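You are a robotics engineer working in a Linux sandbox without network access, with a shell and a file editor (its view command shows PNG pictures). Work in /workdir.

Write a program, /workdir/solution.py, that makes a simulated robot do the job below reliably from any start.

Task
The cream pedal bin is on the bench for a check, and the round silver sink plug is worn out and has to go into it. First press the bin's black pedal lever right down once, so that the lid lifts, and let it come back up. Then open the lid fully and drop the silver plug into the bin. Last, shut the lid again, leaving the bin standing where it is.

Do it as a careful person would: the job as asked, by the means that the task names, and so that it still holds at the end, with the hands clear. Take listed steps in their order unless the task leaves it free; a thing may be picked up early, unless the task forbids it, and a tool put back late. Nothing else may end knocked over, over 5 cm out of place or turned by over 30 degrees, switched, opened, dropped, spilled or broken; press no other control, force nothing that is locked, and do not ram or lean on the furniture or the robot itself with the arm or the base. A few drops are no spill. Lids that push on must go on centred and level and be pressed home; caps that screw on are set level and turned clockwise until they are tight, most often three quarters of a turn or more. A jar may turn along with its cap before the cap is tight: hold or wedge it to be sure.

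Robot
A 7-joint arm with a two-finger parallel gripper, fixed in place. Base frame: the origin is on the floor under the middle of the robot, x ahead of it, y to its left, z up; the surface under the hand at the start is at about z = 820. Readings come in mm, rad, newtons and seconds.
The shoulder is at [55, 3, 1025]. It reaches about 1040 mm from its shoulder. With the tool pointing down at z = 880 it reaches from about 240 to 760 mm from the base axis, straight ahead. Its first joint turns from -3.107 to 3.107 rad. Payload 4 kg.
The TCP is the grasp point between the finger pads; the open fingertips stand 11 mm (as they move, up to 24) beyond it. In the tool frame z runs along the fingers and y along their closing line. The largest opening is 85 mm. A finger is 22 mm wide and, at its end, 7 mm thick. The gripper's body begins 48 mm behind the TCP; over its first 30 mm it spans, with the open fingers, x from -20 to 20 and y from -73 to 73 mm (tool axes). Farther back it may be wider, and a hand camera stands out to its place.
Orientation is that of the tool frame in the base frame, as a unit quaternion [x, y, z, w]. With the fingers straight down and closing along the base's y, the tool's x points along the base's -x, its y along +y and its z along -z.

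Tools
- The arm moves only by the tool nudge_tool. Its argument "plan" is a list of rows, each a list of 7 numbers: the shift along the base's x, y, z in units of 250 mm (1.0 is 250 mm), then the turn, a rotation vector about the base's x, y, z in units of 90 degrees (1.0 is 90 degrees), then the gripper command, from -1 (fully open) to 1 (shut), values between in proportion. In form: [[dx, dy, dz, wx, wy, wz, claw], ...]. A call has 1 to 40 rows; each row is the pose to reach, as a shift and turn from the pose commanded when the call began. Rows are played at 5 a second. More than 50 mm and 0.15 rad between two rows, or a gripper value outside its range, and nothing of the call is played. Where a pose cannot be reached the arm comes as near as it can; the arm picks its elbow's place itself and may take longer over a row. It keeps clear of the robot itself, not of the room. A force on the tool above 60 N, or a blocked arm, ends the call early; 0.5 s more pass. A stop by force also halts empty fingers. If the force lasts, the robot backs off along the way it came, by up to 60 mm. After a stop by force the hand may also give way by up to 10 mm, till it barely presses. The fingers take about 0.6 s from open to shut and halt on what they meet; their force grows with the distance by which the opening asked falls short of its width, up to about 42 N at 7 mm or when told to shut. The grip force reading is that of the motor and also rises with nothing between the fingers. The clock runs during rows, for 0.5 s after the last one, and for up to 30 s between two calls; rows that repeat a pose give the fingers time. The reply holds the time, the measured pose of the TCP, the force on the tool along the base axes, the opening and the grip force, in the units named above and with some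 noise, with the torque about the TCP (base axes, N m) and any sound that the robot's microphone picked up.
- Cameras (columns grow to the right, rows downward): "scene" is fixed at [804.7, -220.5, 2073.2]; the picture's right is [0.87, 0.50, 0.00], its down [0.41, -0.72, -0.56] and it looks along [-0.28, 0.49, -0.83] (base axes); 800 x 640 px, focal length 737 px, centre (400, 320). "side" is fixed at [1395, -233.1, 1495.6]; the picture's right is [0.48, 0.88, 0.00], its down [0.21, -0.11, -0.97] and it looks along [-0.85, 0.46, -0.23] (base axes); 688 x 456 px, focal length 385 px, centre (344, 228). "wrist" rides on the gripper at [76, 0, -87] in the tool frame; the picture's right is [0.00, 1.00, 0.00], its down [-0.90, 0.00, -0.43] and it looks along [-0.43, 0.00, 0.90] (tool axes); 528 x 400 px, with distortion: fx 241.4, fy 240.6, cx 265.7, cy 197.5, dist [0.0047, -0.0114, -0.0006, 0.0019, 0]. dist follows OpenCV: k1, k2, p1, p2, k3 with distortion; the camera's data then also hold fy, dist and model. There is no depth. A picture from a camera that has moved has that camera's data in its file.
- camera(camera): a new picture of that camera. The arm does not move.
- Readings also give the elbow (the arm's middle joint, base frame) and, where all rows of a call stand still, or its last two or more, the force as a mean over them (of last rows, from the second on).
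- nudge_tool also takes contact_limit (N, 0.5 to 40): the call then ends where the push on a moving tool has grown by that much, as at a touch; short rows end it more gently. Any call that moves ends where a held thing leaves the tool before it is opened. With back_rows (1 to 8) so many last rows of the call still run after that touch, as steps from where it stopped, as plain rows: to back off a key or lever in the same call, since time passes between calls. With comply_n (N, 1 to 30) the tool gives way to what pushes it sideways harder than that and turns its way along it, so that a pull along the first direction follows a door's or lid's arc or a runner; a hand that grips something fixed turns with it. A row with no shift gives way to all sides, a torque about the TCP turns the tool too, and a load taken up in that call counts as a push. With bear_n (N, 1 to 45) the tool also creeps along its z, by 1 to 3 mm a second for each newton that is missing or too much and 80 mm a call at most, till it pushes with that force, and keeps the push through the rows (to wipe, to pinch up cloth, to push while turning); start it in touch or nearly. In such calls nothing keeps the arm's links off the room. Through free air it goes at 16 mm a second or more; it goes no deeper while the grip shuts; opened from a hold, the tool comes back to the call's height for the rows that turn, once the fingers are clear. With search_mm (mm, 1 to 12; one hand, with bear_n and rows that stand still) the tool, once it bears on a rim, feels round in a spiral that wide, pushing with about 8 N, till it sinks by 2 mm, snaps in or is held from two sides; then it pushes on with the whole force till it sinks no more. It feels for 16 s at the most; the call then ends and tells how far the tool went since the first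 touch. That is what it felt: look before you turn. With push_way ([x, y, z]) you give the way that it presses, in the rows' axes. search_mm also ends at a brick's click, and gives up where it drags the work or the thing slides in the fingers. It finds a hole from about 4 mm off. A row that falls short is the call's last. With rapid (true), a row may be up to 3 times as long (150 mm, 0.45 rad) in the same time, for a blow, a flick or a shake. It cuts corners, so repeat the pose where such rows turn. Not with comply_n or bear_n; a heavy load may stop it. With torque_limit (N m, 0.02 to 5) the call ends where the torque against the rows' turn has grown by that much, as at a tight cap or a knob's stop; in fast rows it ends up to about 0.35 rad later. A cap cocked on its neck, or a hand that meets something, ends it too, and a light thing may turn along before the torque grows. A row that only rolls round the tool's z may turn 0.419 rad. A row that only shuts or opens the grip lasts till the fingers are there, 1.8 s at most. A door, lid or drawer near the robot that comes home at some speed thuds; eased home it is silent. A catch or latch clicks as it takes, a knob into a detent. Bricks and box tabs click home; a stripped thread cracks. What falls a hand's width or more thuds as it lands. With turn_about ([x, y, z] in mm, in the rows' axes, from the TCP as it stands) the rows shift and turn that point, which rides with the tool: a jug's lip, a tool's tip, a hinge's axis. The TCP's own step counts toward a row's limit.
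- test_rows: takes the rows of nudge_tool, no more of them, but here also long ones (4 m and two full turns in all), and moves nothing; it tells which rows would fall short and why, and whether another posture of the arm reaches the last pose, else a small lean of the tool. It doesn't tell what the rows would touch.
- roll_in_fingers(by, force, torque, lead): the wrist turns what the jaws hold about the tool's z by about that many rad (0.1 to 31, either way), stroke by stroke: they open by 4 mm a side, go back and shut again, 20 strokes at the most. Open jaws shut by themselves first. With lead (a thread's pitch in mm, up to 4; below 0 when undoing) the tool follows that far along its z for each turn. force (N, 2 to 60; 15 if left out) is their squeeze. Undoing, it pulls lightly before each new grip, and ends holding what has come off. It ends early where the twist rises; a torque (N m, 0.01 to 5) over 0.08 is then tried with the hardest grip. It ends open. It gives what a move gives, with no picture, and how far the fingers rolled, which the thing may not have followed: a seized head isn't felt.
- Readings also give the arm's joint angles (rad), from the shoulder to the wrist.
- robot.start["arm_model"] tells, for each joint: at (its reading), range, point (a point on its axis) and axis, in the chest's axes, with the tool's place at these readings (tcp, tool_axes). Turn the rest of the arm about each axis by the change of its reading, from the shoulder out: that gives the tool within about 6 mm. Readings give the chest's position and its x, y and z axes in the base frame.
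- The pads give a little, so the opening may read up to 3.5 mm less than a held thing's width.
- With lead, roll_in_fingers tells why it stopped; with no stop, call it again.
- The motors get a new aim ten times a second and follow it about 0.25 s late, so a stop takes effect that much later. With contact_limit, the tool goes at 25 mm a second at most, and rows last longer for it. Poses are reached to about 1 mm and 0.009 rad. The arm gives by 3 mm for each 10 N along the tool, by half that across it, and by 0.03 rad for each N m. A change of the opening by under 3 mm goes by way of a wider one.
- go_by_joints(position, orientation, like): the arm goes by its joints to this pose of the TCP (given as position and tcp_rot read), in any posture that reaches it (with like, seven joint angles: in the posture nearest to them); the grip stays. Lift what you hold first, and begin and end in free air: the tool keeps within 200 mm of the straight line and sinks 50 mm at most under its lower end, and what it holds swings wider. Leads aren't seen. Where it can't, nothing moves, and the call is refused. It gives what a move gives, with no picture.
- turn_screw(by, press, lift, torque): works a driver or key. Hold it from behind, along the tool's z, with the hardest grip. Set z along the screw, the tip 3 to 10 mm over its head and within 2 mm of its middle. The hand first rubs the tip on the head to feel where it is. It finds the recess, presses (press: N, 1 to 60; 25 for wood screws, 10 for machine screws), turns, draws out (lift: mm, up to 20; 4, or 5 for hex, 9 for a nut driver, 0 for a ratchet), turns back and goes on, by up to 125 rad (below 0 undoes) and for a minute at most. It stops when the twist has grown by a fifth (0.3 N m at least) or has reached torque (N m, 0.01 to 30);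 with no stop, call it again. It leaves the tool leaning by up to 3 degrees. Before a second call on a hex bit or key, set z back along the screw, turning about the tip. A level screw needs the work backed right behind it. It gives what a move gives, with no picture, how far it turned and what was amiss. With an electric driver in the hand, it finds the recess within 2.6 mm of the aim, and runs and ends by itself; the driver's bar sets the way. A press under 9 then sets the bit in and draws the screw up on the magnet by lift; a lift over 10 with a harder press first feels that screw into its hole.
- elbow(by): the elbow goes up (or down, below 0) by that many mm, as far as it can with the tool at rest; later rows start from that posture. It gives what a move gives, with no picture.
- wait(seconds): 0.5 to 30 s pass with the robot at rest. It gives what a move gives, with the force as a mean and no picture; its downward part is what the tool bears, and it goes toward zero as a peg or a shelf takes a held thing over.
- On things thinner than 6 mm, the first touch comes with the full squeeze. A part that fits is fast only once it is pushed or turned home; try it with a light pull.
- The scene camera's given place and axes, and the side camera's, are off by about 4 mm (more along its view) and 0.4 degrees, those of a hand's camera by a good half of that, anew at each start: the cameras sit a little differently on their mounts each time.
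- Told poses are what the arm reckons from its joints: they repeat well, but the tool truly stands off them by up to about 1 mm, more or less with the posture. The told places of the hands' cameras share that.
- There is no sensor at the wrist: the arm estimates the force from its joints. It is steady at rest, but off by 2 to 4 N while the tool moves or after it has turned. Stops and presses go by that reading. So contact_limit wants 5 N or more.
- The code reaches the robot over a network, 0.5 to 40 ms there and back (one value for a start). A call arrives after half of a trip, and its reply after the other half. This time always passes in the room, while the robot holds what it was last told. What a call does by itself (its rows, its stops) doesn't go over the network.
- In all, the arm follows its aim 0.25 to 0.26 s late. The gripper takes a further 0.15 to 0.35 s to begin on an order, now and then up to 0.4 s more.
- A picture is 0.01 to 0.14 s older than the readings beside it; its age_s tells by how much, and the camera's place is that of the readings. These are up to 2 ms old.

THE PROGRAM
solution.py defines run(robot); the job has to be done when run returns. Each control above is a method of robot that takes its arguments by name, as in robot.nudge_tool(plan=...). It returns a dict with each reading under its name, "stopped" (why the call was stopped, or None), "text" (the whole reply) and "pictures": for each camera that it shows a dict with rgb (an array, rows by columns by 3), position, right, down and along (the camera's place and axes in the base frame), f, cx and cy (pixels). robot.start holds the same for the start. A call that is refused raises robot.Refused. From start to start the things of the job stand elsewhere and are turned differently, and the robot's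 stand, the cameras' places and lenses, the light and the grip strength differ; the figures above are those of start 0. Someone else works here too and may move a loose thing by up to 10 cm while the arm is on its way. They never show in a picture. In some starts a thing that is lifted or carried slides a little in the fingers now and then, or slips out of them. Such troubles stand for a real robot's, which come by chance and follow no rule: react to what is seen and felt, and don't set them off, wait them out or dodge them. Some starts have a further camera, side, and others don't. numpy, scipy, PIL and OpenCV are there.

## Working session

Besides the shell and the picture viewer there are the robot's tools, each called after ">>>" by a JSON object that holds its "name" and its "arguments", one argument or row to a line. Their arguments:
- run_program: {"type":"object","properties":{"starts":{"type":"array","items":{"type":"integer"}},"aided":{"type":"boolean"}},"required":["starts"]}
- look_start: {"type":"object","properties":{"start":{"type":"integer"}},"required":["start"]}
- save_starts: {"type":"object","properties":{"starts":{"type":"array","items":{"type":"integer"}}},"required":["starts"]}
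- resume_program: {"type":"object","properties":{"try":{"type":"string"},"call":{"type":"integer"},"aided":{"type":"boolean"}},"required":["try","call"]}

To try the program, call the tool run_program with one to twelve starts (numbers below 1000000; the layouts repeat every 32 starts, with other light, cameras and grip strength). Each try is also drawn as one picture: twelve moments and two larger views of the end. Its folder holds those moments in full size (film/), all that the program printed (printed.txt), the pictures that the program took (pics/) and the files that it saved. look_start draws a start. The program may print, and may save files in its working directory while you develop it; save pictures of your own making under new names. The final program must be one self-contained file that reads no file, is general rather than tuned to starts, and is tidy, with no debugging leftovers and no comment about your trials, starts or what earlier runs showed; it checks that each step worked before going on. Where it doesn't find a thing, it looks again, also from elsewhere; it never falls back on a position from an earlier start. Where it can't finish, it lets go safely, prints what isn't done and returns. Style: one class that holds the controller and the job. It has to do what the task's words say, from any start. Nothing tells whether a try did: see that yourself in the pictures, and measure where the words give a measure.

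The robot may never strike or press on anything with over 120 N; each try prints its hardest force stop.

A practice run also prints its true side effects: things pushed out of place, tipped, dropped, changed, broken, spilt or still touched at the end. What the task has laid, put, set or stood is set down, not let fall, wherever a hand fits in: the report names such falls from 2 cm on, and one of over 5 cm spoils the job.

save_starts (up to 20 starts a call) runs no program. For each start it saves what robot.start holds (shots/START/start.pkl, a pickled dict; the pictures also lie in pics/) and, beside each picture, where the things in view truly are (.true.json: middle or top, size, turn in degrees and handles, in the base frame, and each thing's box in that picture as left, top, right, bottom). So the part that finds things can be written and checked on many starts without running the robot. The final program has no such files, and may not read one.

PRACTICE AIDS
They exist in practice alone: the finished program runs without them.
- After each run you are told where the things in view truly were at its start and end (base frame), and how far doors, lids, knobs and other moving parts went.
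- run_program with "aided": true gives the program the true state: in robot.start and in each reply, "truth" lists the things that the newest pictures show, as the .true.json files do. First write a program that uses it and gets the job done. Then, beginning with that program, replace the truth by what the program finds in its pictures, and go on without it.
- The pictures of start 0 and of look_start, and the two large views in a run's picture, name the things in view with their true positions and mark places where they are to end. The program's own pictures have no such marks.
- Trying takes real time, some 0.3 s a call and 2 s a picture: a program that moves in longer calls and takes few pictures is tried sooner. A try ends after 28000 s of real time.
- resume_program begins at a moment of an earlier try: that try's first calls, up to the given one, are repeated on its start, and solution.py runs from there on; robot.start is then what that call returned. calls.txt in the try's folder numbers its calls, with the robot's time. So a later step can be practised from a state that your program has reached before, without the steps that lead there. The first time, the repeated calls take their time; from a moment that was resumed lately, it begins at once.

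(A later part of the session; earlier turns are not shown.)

>>> {"name": "run_program", "arguments": {
  "starts": [5045,5057,5058,5060,5061,5063,5064,5066,5067,5069,5070,5072]
}}

```text
start 5045: the program ran to its end; ended at 230 s after 107 calls; force stops 0; side effects: none; picture: runs/041_start5045/film.png
truly, at the start (base frame, mm): pedal middle [425.0, -222.0, 859.0], turned to -0.0 degrees (shut 0.0, open 6.0); pedal bin lid middle [516.0, -340.0, 1183.0], turned to -0.0 degrees (shut 0.0, open 94.0); plug middle [656.0, 31.0, 833.0], turned -94.0 degrees; pedal bin middle [516.0, -341.0, 992.0], turned -142.0 degrees
truly, at the end (base frame, mm): pedal middle [425.0, -222.0, 859.0], turned to -0.0 degrees (shut 0.0, open 6.0); pedal bin lid middle [516.0, -340.0, 1183.0], turned to -0.0 degrees (shut 0.0, open 94.0); plug middle [495.0, -320.0, 861.0], turned 59.0 degrees; pedal bin middle [516.0, -341.0, 992.0], turned -142.0 degrees
truly, parts that move: pedal turns from 0 (shut) to 6 (open) degrees: -0 at the start, -0 to 6.5 on the way, -0 at the end; pedal bin lid turns from 0 (shut) to 94 (open) degrees: -0 at the start, -0 to 94 on the way, -0 at the end; spares drawer slides from 0 (shut) to 340 (open) mm: 0 at the start, 0 to 0 on the way, 0 at the end; check scale tare button slides from 0 (shut) to 2 (open) mm: -0 at the start, -0 to -0 on the way, -0 at the end; emergency stop slides from 0 (shut) to 8 (open) mm: 0 at the start, 0 to 0 on the way, 0 at the end; belt stop button slides from 0 (shut) to 4 (open) mm: -0 at the start, -0 to -0 on the way, -0 at the end
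Done.

start 5057: the program ran to its end; ended at 176 s after 85 calls; force stops 0; side effects: none; picture: runs/041_start5057/film.png
truly, at the start (base frame, mm): pedal middle [55.0, -715.0, 859.0], turned to -0.0 degrees (shut 0.0, open 6.0); pedal bin lid middle [202.0, -739.0, 1183.0], turned to -0.0 degrees (shut 0.0, open 94.0); plug middle [645.0, -637.0, 833.0], turned 178.0 degrees; pedal bin middle [203.0, -739.0, 992.0], turned -99.0 degrees
truly, at the end (base frame, mm): pedal middle [55.0, -716.0, 859.0], turned to -0.0 degrees (shut 0.0, open 6.0); pedal bin lid middle [202.0, -739.0, 1183.0], turned to -0.0 degrees (shut 0.0, open 94.0); plug middle [203.0, -734.0, 857.0], turned 145.0 degrees; pedal bin middle [203.0, -739.0, 992.0], turned -99.0 degrees
truly, parts that move: pedal turns from 0 (shut) to 6 (open) degrees: -0 at the start, -0 to 6.5 on the way, -0 at the end; pedal bin lid turns from 0 (shut) to 94 (open) degrees: -0 at the start, -0 to 94 on the way, -0 at the end; tool drawer slides from 0 (shut) to 340 (open) mm: 0 at the start, 0 to 0 on the way, 0 at the end; spares drawer slides from 0 (shut) to 340 (open) mm: 0 at the start, 0 to 0 on the way, 0 at the end
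Done.

start 5058: the program ran to its end; ended at 172 s after 71 calls; force stops 0; side effects: none; picture: runs/041_start5058/film.png
truly, at the start (base frame, mm): pedal middle [504.0, 146.0, 859.0], turned to -0.0 degrees (shut 0.0, open 6.0); pedal bin lid middle [645.0, 97.0, 1183.0], turned to -0.0 degrees (shut 0.0, open 94.0); plug middle [526.0, 352.0, 833.0], turned 86.0 degrees; pedal bin middle [646.0, 97.0, 992.0], turned -109.0 degrees; weed killer sachet middle [555.0, -250.0, 823.0], turned 13.0 degrees; weed killer sachet middle [680.0, -245.0, 823.0], turned 7.0 degrees; sponge middle [550.0, -375.0, 836.0]; rubber stamp middle [675.0, -365.0, 859.0], turned -90.0 degrees; spares drawer middle [412.0, -32.0, 701.0], slid to 0.0 (shut 0.0, open 340.0)
truly, at the end (base frame, mm): pedal middle [504.0, 146.0, 859.0], turned to -0.0 degrees (shut 0.0, open 6.0); pedal bin lid middle [645.0, 97.0, 1183.0], turned to -0.0 degrees (shut 0.0, open 94.0); plug middle [643.0, 98.0, 857.0], turned 42.0 degrees; pedal bin middle [646.0, 97.0, 992.0], turned -109.0 degrees
truly, parts that move: pedal turns from 0 (shut) to 6 (open) degrees: -0 at the start, -0 to 6.5 on the way, -0 at the end; pedal bin lid turns from 0 (shut) to 94 (open) degrees: -0 at the start, -0 to 94 on the way, -0 at the end; spares drawer slides from 0 (shut) to 340 (open) mm: 0 at the start, 0 to 0 on the way, 0 at the end; check scale tare button slides from 0 (shut) to 2 (open) mm: -0 at the start, -0 to -0 on the way, -0 at the end; emergency stop slides from 0 (shut) to 8 (open) mm: 0 at the start, 0 to 0 on the way, 0 at the end; belt direction switch turns from 0 (shut) to 60 (open) degrees: 0 at the start, 0 to 0 on the way, 0 at the end; belt stop button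 slides from 0 (shut) to 4 (open) mm: -0 at the start, -0 to -0 on the way, -0 at the end; count reset button slides from 0 (shut) to 4 (open) mm: -0 at the start, -0 to -0 on the way, -0 at the end
Done.

start 5060: the program ran to its end; ended at 170 s after 75 calls; force stops 0; side effects: none; picture: runs/041_start5060/film.png
truly, at the start (base frame, mm): pedal middle [643.0, 39.0, 859.0], turned to -0.0 degrees (shut 0.0, open 6.0); pedal bin lid middle [791.0, 55.0, 1183.0], turned to -0.0 degrees (shut 0.0, open 94.0); plug middle [451.0, 250.0, 833.0], turned 3.0 degrees; pedal bin middle [792.0, 55.0, 992.0], turned -84.0 degrees
truly, at the end (base frame, mm): pedal middle [643.0, 39.0, 859.0], turned to -0.0 degrees (shut 0.0, open 6.0); pedal bin lid middle [791.0, 55.0, 1183.0], turned to -0.0 degrees (shut 0.0, open 94.0); plug middle [790.0, 59.0, 857.0], turned -41.0 degrees; pedal bin middle [792.0, 55.0, 992.0], turned -84.0 degrees
truly, parts that move: pedal turns from 0 (shut) to 6 (open) degrees: -0 at the start, -0 to 6.5 on the way, -0 at the end; pedal bin lid turns from 0 (shut) to 94 (open) degrees: -0 at the start, -0 to 94 on the way, -0 at the end; spares drawer slides from 0 (shut) to 340 (open) mm: 0 at the start, 0 to 0 on the way, 0 at the end; check scale tare button slides from 0 (shut) to 2 (open) mm: -0 at the start, -0 to -0 on the way, -0 at the end; emergency stop slides from 0 (shut) to 8 (open) mm: 0 at the start, 0 to 0 on the way, 0 at the end
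Done.

start 5061: the program ran to its end; ended at 166 s after 72 calls; force stops 0; side effects: none; picture: runs/041_start5061/film.png
truly, at the start (base frame, mm): pedal middle [640.0, 255.0, 859.0], turned to -0.0 degrees (shut 0.0, open 6.0); pedal bin lid middle [748.0, 153.0, 1183.0], turned to -0.0 degrees (shut 0.0, open 94.0); plug middle [307.0, 365.0, 833.0], turned 0.0 degrees; pedal bin middle [749.0, 152.0, 992.0], turned -133.0 degrees; weed killer sachet middle [605.0, -225.0, 823.0], turned 13.0 degrees; weed killer sachet middle [730.0, -220.0, 823.0], turned 7.0 degrees; sponge middle [600.0, -350.0, 836.0]; rubber stamp middle [725.0, -340.0, 859.0], turned -90.0 degrees
truly, at the end (base frame, mm): pedal middle [640.0, 255.0, 859.0], turned to -0.0 degrees (shut 0.0, open 6.0); pedal bin lid middle [748.0, 153.0, 1183.0], turned to -0.0 degrees (shut 0.0, open 94.0); plug middle [747.0, 151.0, 857.0], turned -47.0 degrees; pedal bin middle [749.0, 152.0, 992.0], turned -133.0 degrees
truly, parts that move: pedal turns from 0 (shut) to 6 (open) degrees: -0 at the start, -0 to 6.5 on the way, -0 at the end; pedal bin lid turns from 0 (shut) to 94 (open) degrees: -0 at the start, -0 to 94 on the way, -0 at the end
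Done.

start 5063: the program ran to its end; ended at 173 s after 76 calls; force stops 0; side effects: none; picture: runs/041_start5063/film.png
truly, at the start (base frame, mm): pedal middle [575.0, 185.0, 859.0], turned to -0.0 degrees (shut 0.0, open 6.0); pedal bin lid middle [609.0, 330.0, 1183.0], turned to -0.0 degrees (shut 0.0, open 94.0); plug middle [441.0, 534.0, 833.0], turned -140.0 degrees; pedal bin middle [610.0, 331.0, 992.0], turned -13.0 degrees
truly, at the end (base frame, mm): pedal middle [575.0, 185.0, 859.0], turned to -0.0 degrees (shut 0.0, open 6.0); pedal bin lid middle [609.0, 330.0, 1183.0], turned to -0.0 degrees (shut 0.0, open 94.0); plug middle [600.0, 329.0, 857.0], turned -133.0 degrees; pedal bin middle [610.0, 331.0, 992.0], turned -13.0 degrees
truly, parts that move: pedal turns from 0 (shut) to 6 (open) degrees: -0 at the start, -0 to 6.5 on the way, -0 at the end; pedal bin lid turns from 0 (shut) to 94 (open) degrees: -0 at the start, -0 to 94 on the way, -0 at the end; spares drawer slides from 0 (shut) to 340 (open) mm: 0 at the start, 0 to 0 on the way, 0 at the end; tool drawer slides from 0 (shut) to 340 (open) mm: 0 at the start, 0 to 0 on the way, 0 at the end; check scale tare button slides from 0 (shut) to 2 (open) mm: -0 at the start, -0 to -0 on the way, -0 at the end
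Done.

start 5064: the program ran to its end; ended at 165 s after 73 calls; force stops 0; side effects: none; picture: runs/041_start5064/film.png
truly, at the start (base frame, mm): pedal middle [651.0, -22.0, 859.0], turned to -0.0 degrees (shut 0.0, open 6.0); pedal bin lid middle [683.0, -168.0, 1183.0], turned to -0.0 degrees (shut 0.0, open 94.0); plug middle [666.0, 222.0, 833.0], turned 176.0 degrees; pedal bin middle [683.0, -169.0, 992.0], turned -168.0 degrees
truly, at the end (base frame, mm): pedal middle [651.0, -22.0, 859.0], turned to -0.0 degrees (shut 0.0, open 6.0); pedal bin lid middle [683.0, -168.0, 1183.0], turned to -0.0 degrees (shut 0.0, open 94.0); plug middle [679.0, -166.0, 857.0], turned 132.0 degrees; pedal bin middle [683.0, -169.0, 992.0], turned -168.0 degrees
truly, parts that move: pedal turns from 0 (shut) to 6 (open) degrees: -0 at the start, -0 to 6.5 on the way, -0 at the end; pedal bin lid turns from 0 (shut) to 94 (open) degrees: -0 at the start, -0 to 94 on the way, -0 at the end; spares drawer slides from 0 (shut) to 340 (open) mm: 0 at the start, 0 to 0 on the way, 0 at the end; check scale tare button slides from 0 (shut) to 2 (open) mm: -0 at the start, -0 to -0 on the way, -0 at the end
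Done.

start 5066: the program ran to its end; ended at 167 s after 72 calls; force stops 0; side effects: none; picture: runs/041_start5066/film.png
truly, at the start (base frame, mm): pedal middle [639.0, -98.0, 859.0], turned to -0.0 degrees (shut 0.0, open 6.0); pedal bin lid middle [743.0, 8.0, 1183.0], turned to -0.0 degrees (shut 0.0, open 94.0); plug middle [417.0, 380.0, 833.0], turned -116.0 degrees; pedal bin middle [744.0, 9.0, 992.0], turned -44.0 degrees
truly, at the end (base frame, mm): pedal middle [639.0, -98.0, 859.0], turned to -0.0 degrees (shut 0.0, open 6.0); pedal bin lid middle [743.0, 8.0, 1183.0], turned to -0.0 degrees (shut 0.0, open 94.0); plug middle [741.0, 10.0, 857.0], turned -164.0 degrees; pedal bin middle [744.0, 9.0, 992.0], turned -44.0 degrees
truly, parts that move: pedal turns from 0 (shut) to 6 (open) degrees: -0 at the start, -0 to 6.5 on the way, -0 at the end; pedal bin lid turns from 0 (shut) to 94 (open) degrees: -0 at the start, -0 to 94 on the way, -0 at the end; tool drawer slides from 0 (shut) to 340 (open) mm: 0 at the start, 0 to 0 on the way, 0 at the end; spares drawer slides from 0 (shut) to 340 (open) mm: 0 at the start, 0 to 0 on the way, 0 at the end; A-marked end flap turns from 0 (shut) to 150 (open) degrees: 110 at the start, 110 to 110 on the way, 110 at the end; check scale tare button slides from 0 (shut) to 2 (open) mm: -0 at the start, -0 to -0 on the way, -0 at the end
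Done.

start 5067: the program ran to its end; ended at 166 s after 72 calls; force stops 0; side effects: none; picture: runs/041_start5067/film.png
truly, at the start (base frame, mm): pedal middle [588.0, 277.0, 859.0], turned to -0.0 degrees (shut 0.0, open 6.0); pedal bin lid middle [542.0, 419.0, 1183.0], turned to -0.0 degrees (shut 0.0, open 94.0); plug middle [482.0, 717.0, 833.0], turned -162.0 degrees; pedal bin middle [542.0, 420.0, 992.0], turned 18.0 degrees
truly, at the end (base frame, mm): pedal middle [588.0, 277.0, 859.0], turned to -0.0 degrees (shut 0.0, open 6.0); pedal bin lid middle [542.0, 419.0, 1183.0], turned to -0.0 degrees (shut 0.0, open 94.0); plug middle [547.0, 416.0, 857.0], turned -87.0 degrees; pedal bin middle [542.0, 420.0, 992.0], turned 18.0 degrees
truly, parts that move: pedal turns from 0 (shut) to 6 (open) degrees: -0 at the start, -0 to 6.5 on the way, -0 at the end; pedal bin lid turns from 0 (shut) to 94 (open) degrees: -0 at the start, -0 to 94 on the way, -0 at the end; tool drawer slides from 0 (shut) to 340 (open) mm: 0 at the start, 0 to 0 on the way, 0 at the end; spares drawer slides from 0 (shut) to 340 (open) mm: 0 at the start, 0 to 0 on the way, 0 at the end; check scale tare button slides from 0 (shut) to 2 (open) mm: -0 at the start, -0 to -0 on the way, -0 at the end
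Done.

start 5069: the program ran to its end; ended at 160 s after 72 calls; force stops 0; side effects: none; picture: runs/041_start5069/film.png
truly, at the start (base frame, mm): pedal middle [335.0, 546.0, 859.0], turned to -0.0 degrees (shut 0.0, open 6.0); pedal bin lid middle [479.0, 583.0, 1183.0], turned to -0.0 degrees (shut 0.0, open 94.0); plug middle [137.0, 509.0, 833.0], turned -41.0 degrees; pedal bin middle [480.0, 583.0, 992.0], turned -76.0 degrees
truly, at the end (base frame, mm): pedal middle [335.0, 546.0, 859.0], turned to -0.0 degrees (shut 0.0, open 6.0); pedal bin lid middle [479.0, 583.0, 1183.0], turned to -0.0 degrees (shut 0.0, open 94.0); plug middle [479.0, 580.0, 857.0], turned -65.0 degrees; pedal bin middle [480.0, 583.0, 992.0], turned -76.0 degrees
truly, parts that move: pedal turns from 0 (shut) to 6 (open) degrees: -0 at the start, -0 to 6.5 on the way, -0 at the end; pedal bin lid turns from 0 (shut) to 94 (open) degrees: -0 at the start, -0 to 94 on the way, -0 at the end; spares drawer slides from 0 (shut) to 340 (open) mm: 0 at the start, 0 to 0 on the way, 0 at the end
Done.

start 5070: the program ran to its end; ended at 162 s after 72 calls; force stops 0; side effects: none; picture: runs/041_start5070/film.png
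truly, at the start (base frame, mm): pedal middle [361.0, -452.0, 859.0], turned to -0.0 degrees (shut 0.0, open 6.0); pedal bin lid middle [308.0, -591.0, 1183.0], turned to -0.0 degrees (shut 0.0, open 94.0); plug middle [334.0, -194.0, 833.0], turned -57.0 degrees; pedal bin middle [308.0, -592.0, 992.0], turned 159.0 degrees
truly, at the end (base frame, mm): pedal middle [361.0, -452.0, 859.0], turned to -0.0 degrees (shut 0.0, open 6.0); pedal bin lid middle [308.0, -591.0, 1183.0], turned to -0.0 degrees (shut 0.0, open 94.0); plug middle [306.0, -591.0, 857.0], turned -94.0 degrees; pedal bin middle [308.0, -592.0, 992.0], turned 159.0 degrees
truly, parts that move: pedal turns from 0 (shut) to 6 (open) degrees: -0 at the start, -0 to 6.5 on the way, -0 at the end; pedal bin lid turns from 0 (shut) to 94 (open) degrees: -0 at the start, -0 to 94 on the way, -0 at the end; check scale tare button slides from 0 (shut) to 2 (open) mm: -0 at the start, -0 to -0 on the way, -0 at the end; spares drawer slides from 0 (shut) to 340 (open) mm: 0 at the start, 0 to 0 on the way, 0 at the end
Done.

start 5072: the program ran to its end; ended at 165 s after 71 calls; force stops 0; side effects: none; picture: runs/041_start5072/film.png
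truly, at the start (base frame, mm): pedal middle [659.0, 225.0, 859.0], turned to -0.0 degrees (shut 0.0, open 6.0); pedal bin lid middle [776.0, 133.0, 1183.0], turned to -0.0 degrees (shut 0.0, open 94.0); plug middle [474.0, 315.0, 833.0], turned 37.0 degrees; pedal bin middle [777.0, 132.0, 992.0], turned -128.0 degrees; weed killer sachet middle [655.0, -221.0, 823.0], turned 13.0 degrees; sponge middle [650.0, -346.0, 836.0]; weed killer sachet middle [780.0, -216.0, 823.0], turned 7.0 degrees
truly, at the end (base frame, mm): pedal middle [659.0, 225.0, 859.0], turned to -0.0 degrees (shut 0.0, open 6.0); pedal bin lid middle [776.0, 133.0, 1183.0], turned to -0.0 degrees (shut 0.0, open 94.0); plug middle [780.0, 131.0, 857.0], turned 10.0 degrees; pedal bin middle [777.0, 132.0, 992.0], turned -128.0 degrees
truly, parts that move: pedal turns from 0 (shut) to 6 (open) degrees: -0 at the start, -0 to 6.5 on the way, -0 at the end; pedal bin lid turns from 0 (shut) to 94 (open) degrees: -0 at the start, -0 to 94 on the way, -0 at the end; spares drawer slides from 0 (shut) to 340 (open) mm: 0 at the start, 0 to 0 on the way, 0 at the end; check scale tare button slides from 0 (shut) to 2 (open) mm: -0 at the start, -0 to -0 on the way, -0 at the end
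Done.
```

>>> {"name": "run_program", "arguments": {
  "starts": [5056,5059,5062,5065,5068,5071,5073,5074,5075,5076,5077,5078]
}}

```text
start 5056: the program ran to its end; ended at 393 s after 212 calls; force stops 0; side effects: none; picture: runs/042_start5056/film.png
truly, at the start (base frame, mm): pedal middle [663.0, 73.0, 859.0], turned to -0.0 degrees (shut 0.0, open 6.0); pedal bin lid middle [681.0, 221.0, 1183.0], turned to -0.0 degrees (shut 0.0, open 94.0); plug middle [502.0, 639.0, 833.0], turned -146.0 degrees; pedal bin middle [681.0, 222.0, 992.0], turned -7.0 degrees; weed killer sachet middle [655.0, -109.0, 823.0], turned 13.0 degrees; sponge middle [650.0, -234.0, 836.0]
truly, at the end (base frame, mm): pedal middle [663.0, 73.0, 859.0], turned to -0.0 degrees (shut 0.0, open 6.0); pedal bin lid middle [681.0, 221.0, 1183.0], turned to -0.0 degrees (shut 0.0, open 94.0); plug middle [839.0, 783.0, 837.0], turned 151.0 degrees; pedal bin middle [681.0, 222.0, 992.0], turned -7.0 degrees
truly, parts that move: pedal turns from 0 (shut) to 6 (open) degrees: -0 at the start, -0 to 6.5 on the way, -0 at the end; pedal bin lid turns from 0 (shut) to 94 (open) degrees: -0 at the start, -0 to 94 on the way, -0 at the end; spares drawer slides from 0 (shut) to 340 (open) mm: 0 at the start, 0 to 0 on the way, 0 at the end; tool drawer slides from 0 (shut) to 340 (open) mm: 0 at the start, 0 to 0 on the way, 0 at the end; emergency stop slides from 0 (shut) to 8 (open) mm: 0 at the start, 0 to 0 on the way, 0 at the end; check scale tare button slides from 0 (shut) to 2 (open) mm: -0 at the start, -0 to -0 on the way, -0 at the end; count reset button slides from 0 (shut) to 4 (open) mm: -0 at the start, -0 to -0 on the way, -0 at the end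; belt start button slides from 0 (shut) to 4 (open) mm: -0 at the start, -0 to -0 on the way, -0 at the end
Stopped: the plug is not seen within reach, nor in the bin.
Not done: drop the plug into the bin.

start 5059: the program ran to its end; ended at 172 s after 75 calls; force stops 0; side effects: none; picture: runs/042_start5059/film.png
truly, at the start (base frame, mm): pedal middle [774.0, -33.0, 859.0], turned to -0.0 degrees (shut 0.0, open 6.0); pedal bin lid middle [802.0, -179.0, 1183.0], turned to -0.0 degrees (shut 0.0, open 94.0); plug middle [455.0, 154.0, 833.0], turned -93.0 degrees; pedal bin middle [802.0, -180.0, 992.0], turned -169.0 degrees
truly, at the end (base frame, mm): pedal middle [775.0, -33.0, 859.0], turned to -0.0 degrees (shut 0.0, open 6.0); pedal bin lid middle [802.0, -179.0, 1183.0], turned to -0.0 degrees (shut 0.0, open 94.0); plug middle [801.0, -189.0, 857.0], turned -113.0 degrees; pedal bin middle [802.0, -180.0, 992.0], turned -169.0 degrees
truly, parts that move: pedal turns from 0 (shut) to 6 (open) degrees: -0 at the start, -0 to 6.5 on the way, -0 at the end; pedal bin lid turns from 0 (shut) to 94 (open) degrees: -0 at the start, -0 to 94 on the way, -0 at the end; spares drawer slides from 0 (shut) to 340 (open) mm: 0 at the start, 0 to 0 on the way, 0 at the end; check scale tare button slides from 0 (shut) to 2 (open) mm: -0 at the start, -0 to -0 on the way, -0 at the end; emergency stop slides from 0 (shut) to 8 (open) mm: 0 at the start, 0 to 0 on the way, 0 at the end; belt stop button slides from 0 (shut) to 4 (open) mm: -0 at the start, -0 to -0 on the way, -0 at the end; belt direction switch turns from 0 (shut) to 60 (open) degrees: 0 at the start, 0 to 0 on the way, 0 at the end; count reset button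 slides from 0 (shut) to 4 (open) mm: -0 at the start, -0 to -0 on the way, -0 at the end
Done.

start 5062: the program ran to its end; ended at 164 s after 71 calls; force stops 0; side effects: none; picture: runs/042_start5062/film.png
truly, at the start (base frame, mm): pedal middle [625.0, -12.0, 859.0], turned to -0.0 degrees (shut 0.0, open 6.0); pedal bin lid middle [763.0, -69.0, 1183.0], turned to -0.0 degrees (shut 0.0, open 94.0); plug middle [376.0, 269.0, 833.0], turned -33.0 degrees; pedal bin middle [764.0, -69.0, 992.0], turned -112.0 degrees
truly, at the end (base frame, mm): pedal middle [625.0, -12.0, 859.0], turned to -0.0 degrees (shut 0.0, open 6.0); pedal bin lid middle [763.0, -69.0, 1183.0], turned to -0.0 degrees (shut 0.0, open 94.0); plug middle [764.0, -71.0, 857.0], turned -76.0 degrees; pedal bin middle [764.0, -69.0, 992.0], turned -112.0 degrees
truly, parts that move: pedal turns from 0 (shut) to 6 (open) degrees: -0 at the start, -0 to 6.5 on the way, -0 at the end; pedal bin lid turns from 0 (shut) to 94 (open) degrees: -0 at the start, -0 to 94 on the way, -0 at the end; spares drawer slides from 0 (shut) to 340 (open) mm: 0 at the start, 0 to 0 on the way, 0 at the end
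Done.

start 5065: the program ran to its end; ended at 171 s after 72 calls; force stops 0; side effects: none; picture: runs/042_start5065/film.png
truly, at the start (base frame, mm): pedal middle [671.0, 41.0, 859.0], turned to -0.0 degrees (shut 0.0, open 6.0); pedal bin lid middle [728.0, 179.0, 1183.0], turned to -0.0 degrees (shut 0.0, open 94.0); plug middle [393.0, 136.0, 833.0], turned 30.0 degrees; pedal bin middle [728.0, 180.0, 992.0], turned -22.0 degrees; spares drawer middle [512.0, 168.0, 701.0], slid to 0.0 (shut 0.0, open 340.0)
truly, at the end (base frame, mm): pedal middle [671.0, 41.0, 859.0], turned to -0.0 degrees (shut 0.0, open 6.0); pedal bin lid middle [728.0, 179.0, 1183.0], turned to -0.0 degrees (shut 0.0, open 94.0); plug middle [723.0, 185.0, 857.0], turned 13.0 degrees; pedal bin middle [728.0, 180.0, 992.0], turned -22.0 degrees
truly, parts that move: pedal turns from 0 (shut) to 6 (open) degrees: -0 at the start, -0 to 6.5 on the way, -0 at the end; pedal bin lid turns from 0 (shut) to 94 (open) degrees: -0 at the start, -0 to 94 on the way, -0 at the end; spares drawer slides from 0 (shut) to 340 (open) mm: 0 at the start, 0 to 0 on the way, 0 at the end; tool drawer slides from 0 (shut) to 340 (open) mm: 0 at the start, 0 to 0 on the way, 0 at the end
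Done.

start 5068: the program ran to its end; ended at 160 s after 72 calls; force stops 0; side effects: none; picture: runs/042_start5068/film.png
truly, at the start (base frame, mm): pedal middle [621.0, -169.0, 859.0], turned to -0.0 degrees (shut 0.0, open 6.0); pedal bin lid middle [652.0, -315.0, 1183.0], turned to -0.0 degrees (shut 0.0, open 94.0); plug middle [788.0, 119.0, 833.0], turned -163.0 degrees; pedal bin middle [653.0, -316.0, 992.0], turned -168.0 degrees
truly, at the end (base frame, mm): pedal middle [622.0, -169.0, 859.0], turned to -0.0 degrees (shut 0.0, open 6.0); pedal bin lid middle [652.0, -315.0, 1183.0], turned to -0.0 degrees (shut 0.0, open 94.0); plug middle [649.0, -314.0, 857.0], turned 150.0 degrees; pedal bin middle [653.0, -316.0, 992.0], turned -168.0 degrees
truly, parts that move: pedal turns from 0 (shut) to 6 (open) degrees: -0 at the start, -0 to 6.5 on the way, -0 at the end; pedal bin lid turns from 0 (shut) to 94 (open) degrees: -0 at the start, -0 to 94 on the way, -0 at the end; spares drawer slides from 0 (shut) to 340 (open) mm: 0 at the start, 0 to 0 on the way, 0 at the end; tool drawer slides from 0 (shut) to 340 (open) mm: 0 at the start, 0 to 0 on the way, 0 at the end; check scale tare button slides from 0 (shut) to 2 (open) mm: -0 at the start, -0 to -0 on the way, -0 at the end
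Done.

start 5071: the program ran to its end; ended at 161 s after 73 calls; force stops 0; side effects: none; picture: runs/042_start5071/film.png
truly, at the start (base frame, mm): pedal middle [705.0, -274.0, 859.0], turned to -0.0 degrees (shut 0.0, open 6.0); pedal bin lid middle [793.0, -154.0, 1183.0], turned to -0.0 degrees (shut 0.0, open 94.0); plug middle [667.0, 221.0, 833.0], turned 168.0 degrees; pedal bin middle [794.0, -153.0, 992.0], turned -36.0 degrees
truly, at the end (base frame, mm): pedal middle [706.0, -274.0, 859.0], turned to -0.0 degrees (shut 0.0, open 6.0); pedal bin lid middle [794.0, -154.0, 1183.0], turned to -0.0 degrees (shut 0.0, open 94.0); plug middle [795.0, -151.0, 857.0], turned 125.0 degrees; pedal bin middle [794.0, -153.0, 992.0], turned -36.0 degrees
truly, parts that move: pedal turns from 0 (shut) to 6 (open) degrees: -0 at the start, -0 to 6.5 on the way, -0 at the end; pedal bin lid turns from 0 (shut) to 94 (open) degrees: -0 at the start, -0 to 94 on the way, -0 at the end; tool drawer slides from 0 (shut) to 340 (open) mm: 0 at the start, 0 to 0 on the way, 0 at the end; spares drawer slides from 0 (shut) to 340 (open) mm: 0 at the start, 0 to 0 on the way, 0 at the end; check scale tare button slides from 0 (shut) to 2 (open) mm: -0 at the start, -0 to -0 on the way, -0 at the end
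Done.

start 5073: the program ran to its end; ended at 169 s after 74 calls; force stops 0; side effects: none; picture: runs/042_start5073/film.png
truly, at the start (base frame, mm): pedal middle [658.0, 56.0, 859.0], turned to -0.0 degrees (shut 0.0, open 6.0); pedal bin lid middle [704.0, -86.0, 1183.0], turned to -0.0 degrees (shut 0.0, open 94.0); plug middle [298.0, 105.0, 833.0], turned 1.0 degrees; pedal bin middle [704.0, -87.0, 992.0], turned -162.0 degrees; spares drawer middle [412.0, 68.0, 701.0], slid to 0.0 (shut 0.0, open 340.0)
truly, at the end (base frame, mm): pedal middle [658.0, 56.0, 859.0], turned to -0.0 degrees (shut 0.0, open 6.0); pedal bin lid middle [704.0, -86.0, 1183.0], turned to -0.0 degrees (shut 0.0, open 94.0); plug middle [703.0, -83.0, 857.0], turned -47.0 degrees; pedal bin middle [704.0, -87.0, 992.0], turned -162.0 degrees
truly, parts that move: pedal turns from 0 (shut) to 6 (open) degrees: -0 at the start, -0 to 6.5 on the way, -0 at the end; pedal bin lid turns from 0 (shut) to 94 (open) degrees: -0 at the start, -0 to 94 on the way, -0 at the end; spares drawer slides from 0 (shut) to 340 (open) mm: 0 at the start, 0 to 0 on the way, 0 at the end; check scale tare button slides from 0 (shut) to 2 (open) mm: -0 at the start, -0 to -0 on the way, -0 at the end
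Done.

start 5074: the program ran to its end; ended at 159 s after 72 calls; force stops 0; side effects: none; picture: runs/042_start5074/film.png
truly, at the start (base frame, mm): pedal middle [512.0, 207.0, 859.0], turned to -0.0 degrees (shut 0.0, open 6.0); pedal bin lid middle [637.0, 126.0, 1183.0], turned to -0.0 degrees (shut 0.0, open 94.0); plug middle [443.0, 480.0, 833.0], turned -140.0 degrees; pedal bin middle [638.0, 125.0, 992.0], turned -123.0 degrees; weed killer sachet middle [580.0, -240.0, 823.0], turned 13.0 degrees
truly, at the end (base frame, mm): pedal middle [513.0, 207.0, 859.0], turned to -0.0 degrees (shut 0.0, open 6.0); pedal bin lid middle [637.0, 126.0, 1183.0], turned to -0.0 degrees (shut 0.0, open 94.0); plug middle [635.0, 120.0, 857.0], turned -171.0 degrees; pedal bin middle [638.0, 125.0, 992.0], turned -123.0 degrees
truly, parts that move: pedal turns from 0 (shut) to 6 (open) degrees: -0 at the start, -0 to 6.5 on the way, -0 at the end; pedal bin lid turns from 0 (shut) to 94 (open) degrees: -0 at the start, -0 to 94 on the way, -0 at the end; spares drawer slides from 0 (shut) to 340 (open) mm: 0 at the start, 0 to 0 on the way, 0 at the end; check scale tare button slides from 0 (shut) to 2 (open) mm: -0 at the start, -0 to -0 on the way, -0 at the end
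Done.

start 5075: the program ran to its end; ended at 164 s after 72 calls; force stops 0; side effects: none; picture: runs/042_start5075/film.png
truly, at the start (base frame, mm): pedal middle [621.0, -231.0, 859.0], turned to -0.0 degrees (shut 0.0, open 6.0); pedal bin lid middle [732.0, -330.0, 1183.0], turned to -0.0 degrees (shut 0.0, open 94.0); plug middle [810.0, 240.0, 833.0], turned -86.0 degrees; pedal bin middle [733.0, -331.0, 992.0], turned -132.0 degrees
truly, at the end (base frame, mm): pedal middle [621.0, -231.0, 859.0], turned to -0.0 degrees (shut 0.0, open 6.0); pedal bin lid middle [732.0, -330.0, 1183.0], turned to -0.0 degrees (shut 0.0, open 94.0); plug middle [732.0, -333.0, 857.0], turned -146.0 degrees; pedal bin middle [733.0, -331.0, 992.0], turned -132.0 degrees
truly, parts that move: pedal turns from 0 (shut) to 6 (open) degrees: -0 at the start, -0 to 6.5 on the way, -0 at the end; pedal bin lid turns from 0 (shut) to 94 (open) degrees: -0 at the start, -0 to 94 on the way, -0 at the end; spares drawer slides from 0 (shut) to 340 (open) mm: 0 at the start, 0 to 0 on the way, 0 at the end; check scale tare button slides from 0 (shut) to 2 (open) mm: -0 at the start, -0 to -0 on the way, -0 at the end; emergency stop slides from 0 (shut) to 8 (open) mm: 0 at the start, 0 to 0 on the way, 0 at the end; belt stop button slides from 0 (shut) to 4 (open) mm: -0 at the start, -0 to -0 on the way, -0 at the end; count reset button slides from 0 (shut) to 4 (open) mm: -0 at the start, -0 to -0 on the way, -0 at the end; belt start button slides from 0 (shut) to 4 (open) mm: -0 at the start, -0 to -0 on the way, -0 at the end
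Done.

start 5076: the program ran to its end; ended at 169 s after 73 calls; force stops 0; side effects: none; picture: runs/042_start5076/film.png
truly, at the start (base frame, mm): pedal middle [424.0, 417.0, 859.0], turned to -0.0 degrees (shut 0.0, open 6.0); pedal bin lid middle [573.0, 417.0, 1183.0], turned to -0.0 degrees (shut 0.0, open 94.0); plug middle [33.0, 665.0, 833.0], turned -100.0 degrees; pedal bin middle [574.0, 417.0, 992.0], turned -90.0 degrees
truly, at the end (base frame, mm): pedal middle [424.0, 417.0, 859.0], turned to -0.0 degrees (shut 0.0, open 6.0); pedal bin lid middle [573.0, 417.0, 1183.0], turned to -0.0 degrees (shut 0.0, open 94.0); plug middle [570.0, 415.0, 857.0], turned -146.0 degrees; pedal bin middle [574.0, 417.0, 992.0], turned -90.0 degrees
truly, parts that move: pedal turns from 0 (shut) to 6 (open) degrees: -0 at the start, -0 to 6.5 on the way, -0 at the end; pedal bin lid turns from 0 (shut) to 94 (open) degrees: -0 at the start, -0 to 94 on the way, -0 at the end; spares drawer slides from 0 (shut) to 340 (open) mm: 0 at the start, 0 to 0 on the way, 0 at the end; check scale tare button slides from 0 (shut) to 2 (open) mm: -0 at the start, -0 to -0 on the way, -0 at the end; emergency stop slides from 0 (shut) to 8 (open) mm: 0 at the start, 0 to 0 on the way, 0 at the end; belt stop button slides from 0 (shut) to 4 (open) mm: -0 at the start, -0 to -0 on the way, -0 at the end; count reset button slides from 0 (shut) to 4 (open) mm: -0 at the start, -0 to -0 on the way, -0 at the end; belt direction switch turns from 0 (shut) to 60 (open) degrees: 0 at the start, 0 to 0 on the way, 0 at the end
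Done.

start 5077: the program ran to its end; ended at 173 s after 72 calls; force stops 0; side effects: none; picture: runs/042_start5077/film.png
truly, at the start (base frame, mm): pedal middle [425.0, -222.0, 859.0], turned to -0.0 degrees (shut 0.0, open 6.0); pedal bin lid middle [516.0, -340.0, 1183.0], turned to -0.0 degrees (shut 0.0, open 94.0); plug middle [656.0, 31.0, 833.0], turned -94.0 degrees; pedal bin middle [516.0, -341.0, 992.0], turned -142.0 degrees
truly, at the end (base frame, mm): pedal middle [425.0, -222.0, 859.0], turned to -0.0 degrees (shut 0.0, open 6.0); pedal bin lid middle [516.0, -340.0, 1183.0], turned to -0.0 degrees (shut 0.0, open 94.0); plug middle [522.0, -327.0, 857.0], turned -141.0 degrees; pedal bin middle [516.0, -341.0, 992.0], turned -142.0 degrees
truly, parts that move: pedal turns from 0 (shut) to 6 (open) degrees: -0 at the start, -0 to 6.5 on the way, -0 at the end; pedal bin lid turns from 0 (shut) to 94 (open) degrees: -0 at the start, -0 to 94 on the way, -0 at the end; spares drawer slides from 0 (shut) to 340 (open) mm: 0 at the start, 0 to 0 on the way, 0 at the end; check scale tare button slides from 0 (shut) to 2 (open) mm: -0 at the start, -0 to -0 on the way, -0 at the end
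Done.

start 5078: the program ran to its end; ended at 227 s after 104 calls; force stops 0; side effects: none; picture: runs/042_start5078/film.png
truly, at the start (base frame, mm): pedal middle [317.0, 432.0, 859.0], turned to -0.0 degrees (shut 0.0, open 6.0); pedal bin lid middle [447.0, 505.0, 1183.0], turned to -0.0 degrees (shut 0.0, open 94.0); plug middle [26.0, 556.0, 833.0], turned -91.0 degrees; pedal bin middle [448.0, 506.0, 992.0], turned -61.0 degrees; weed killer sachet middle [663.0, 182.0, 823.0], turned 58.0 degrees; sponge middle [747.0, 90.0, 836.0]; tool drawer middle [653.0, 141.0, 701.0], slid to 0.0 (shut 0.0, open 340.0); ink pad middle [853.0, 5.0, 828.0], turned -45.0 degrees; rubber stamp middle [829.0, 185.0, 859.0], turned -45.0 degrees; weed killer sachet middle [747.0, 274.0, 823.0], turned 52.0 degrees
truly, at the end (base frame, mm): pedal middle [317.0, 432.0, 859.0], turned to -0.0 degrees (shut 0.0, open 6.0); pedal bin lid middle [447.0, 505.0, 1183.0], turned to -0.0 degrees (shut 0.0, open 94.0); plug middle [507.0, 541.0, 857.0], turned 77.0 degrees; pedal bin middle [448.0, 506.0, 992.0], turned -61.0 degrees
truly, parts that move: pedal turns from 0 (shut) to 6 (open) degrees: -0 at the start, -0 to 6.5 on the way, -0 at the end; pedal bin lid turns from 0 (shut) to 94 (open) degrees: -0 at the start, -0 to 94 on the way, -0 at the end; tool drawer slides from 0 (shut) to 340 (open) mm: 0 at the start, 0 to 0 on the way, 0 at the end; spares drawer slides from 0 (shut) to 340 (open) mm: 0 at the start, 0 to 0 on the way, 0 at the end; check scale tare button slides from 0 (shut) to 2 (open) mm: -0 at the start, -0 to -0 on the way, -0 at the end
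Done.
```

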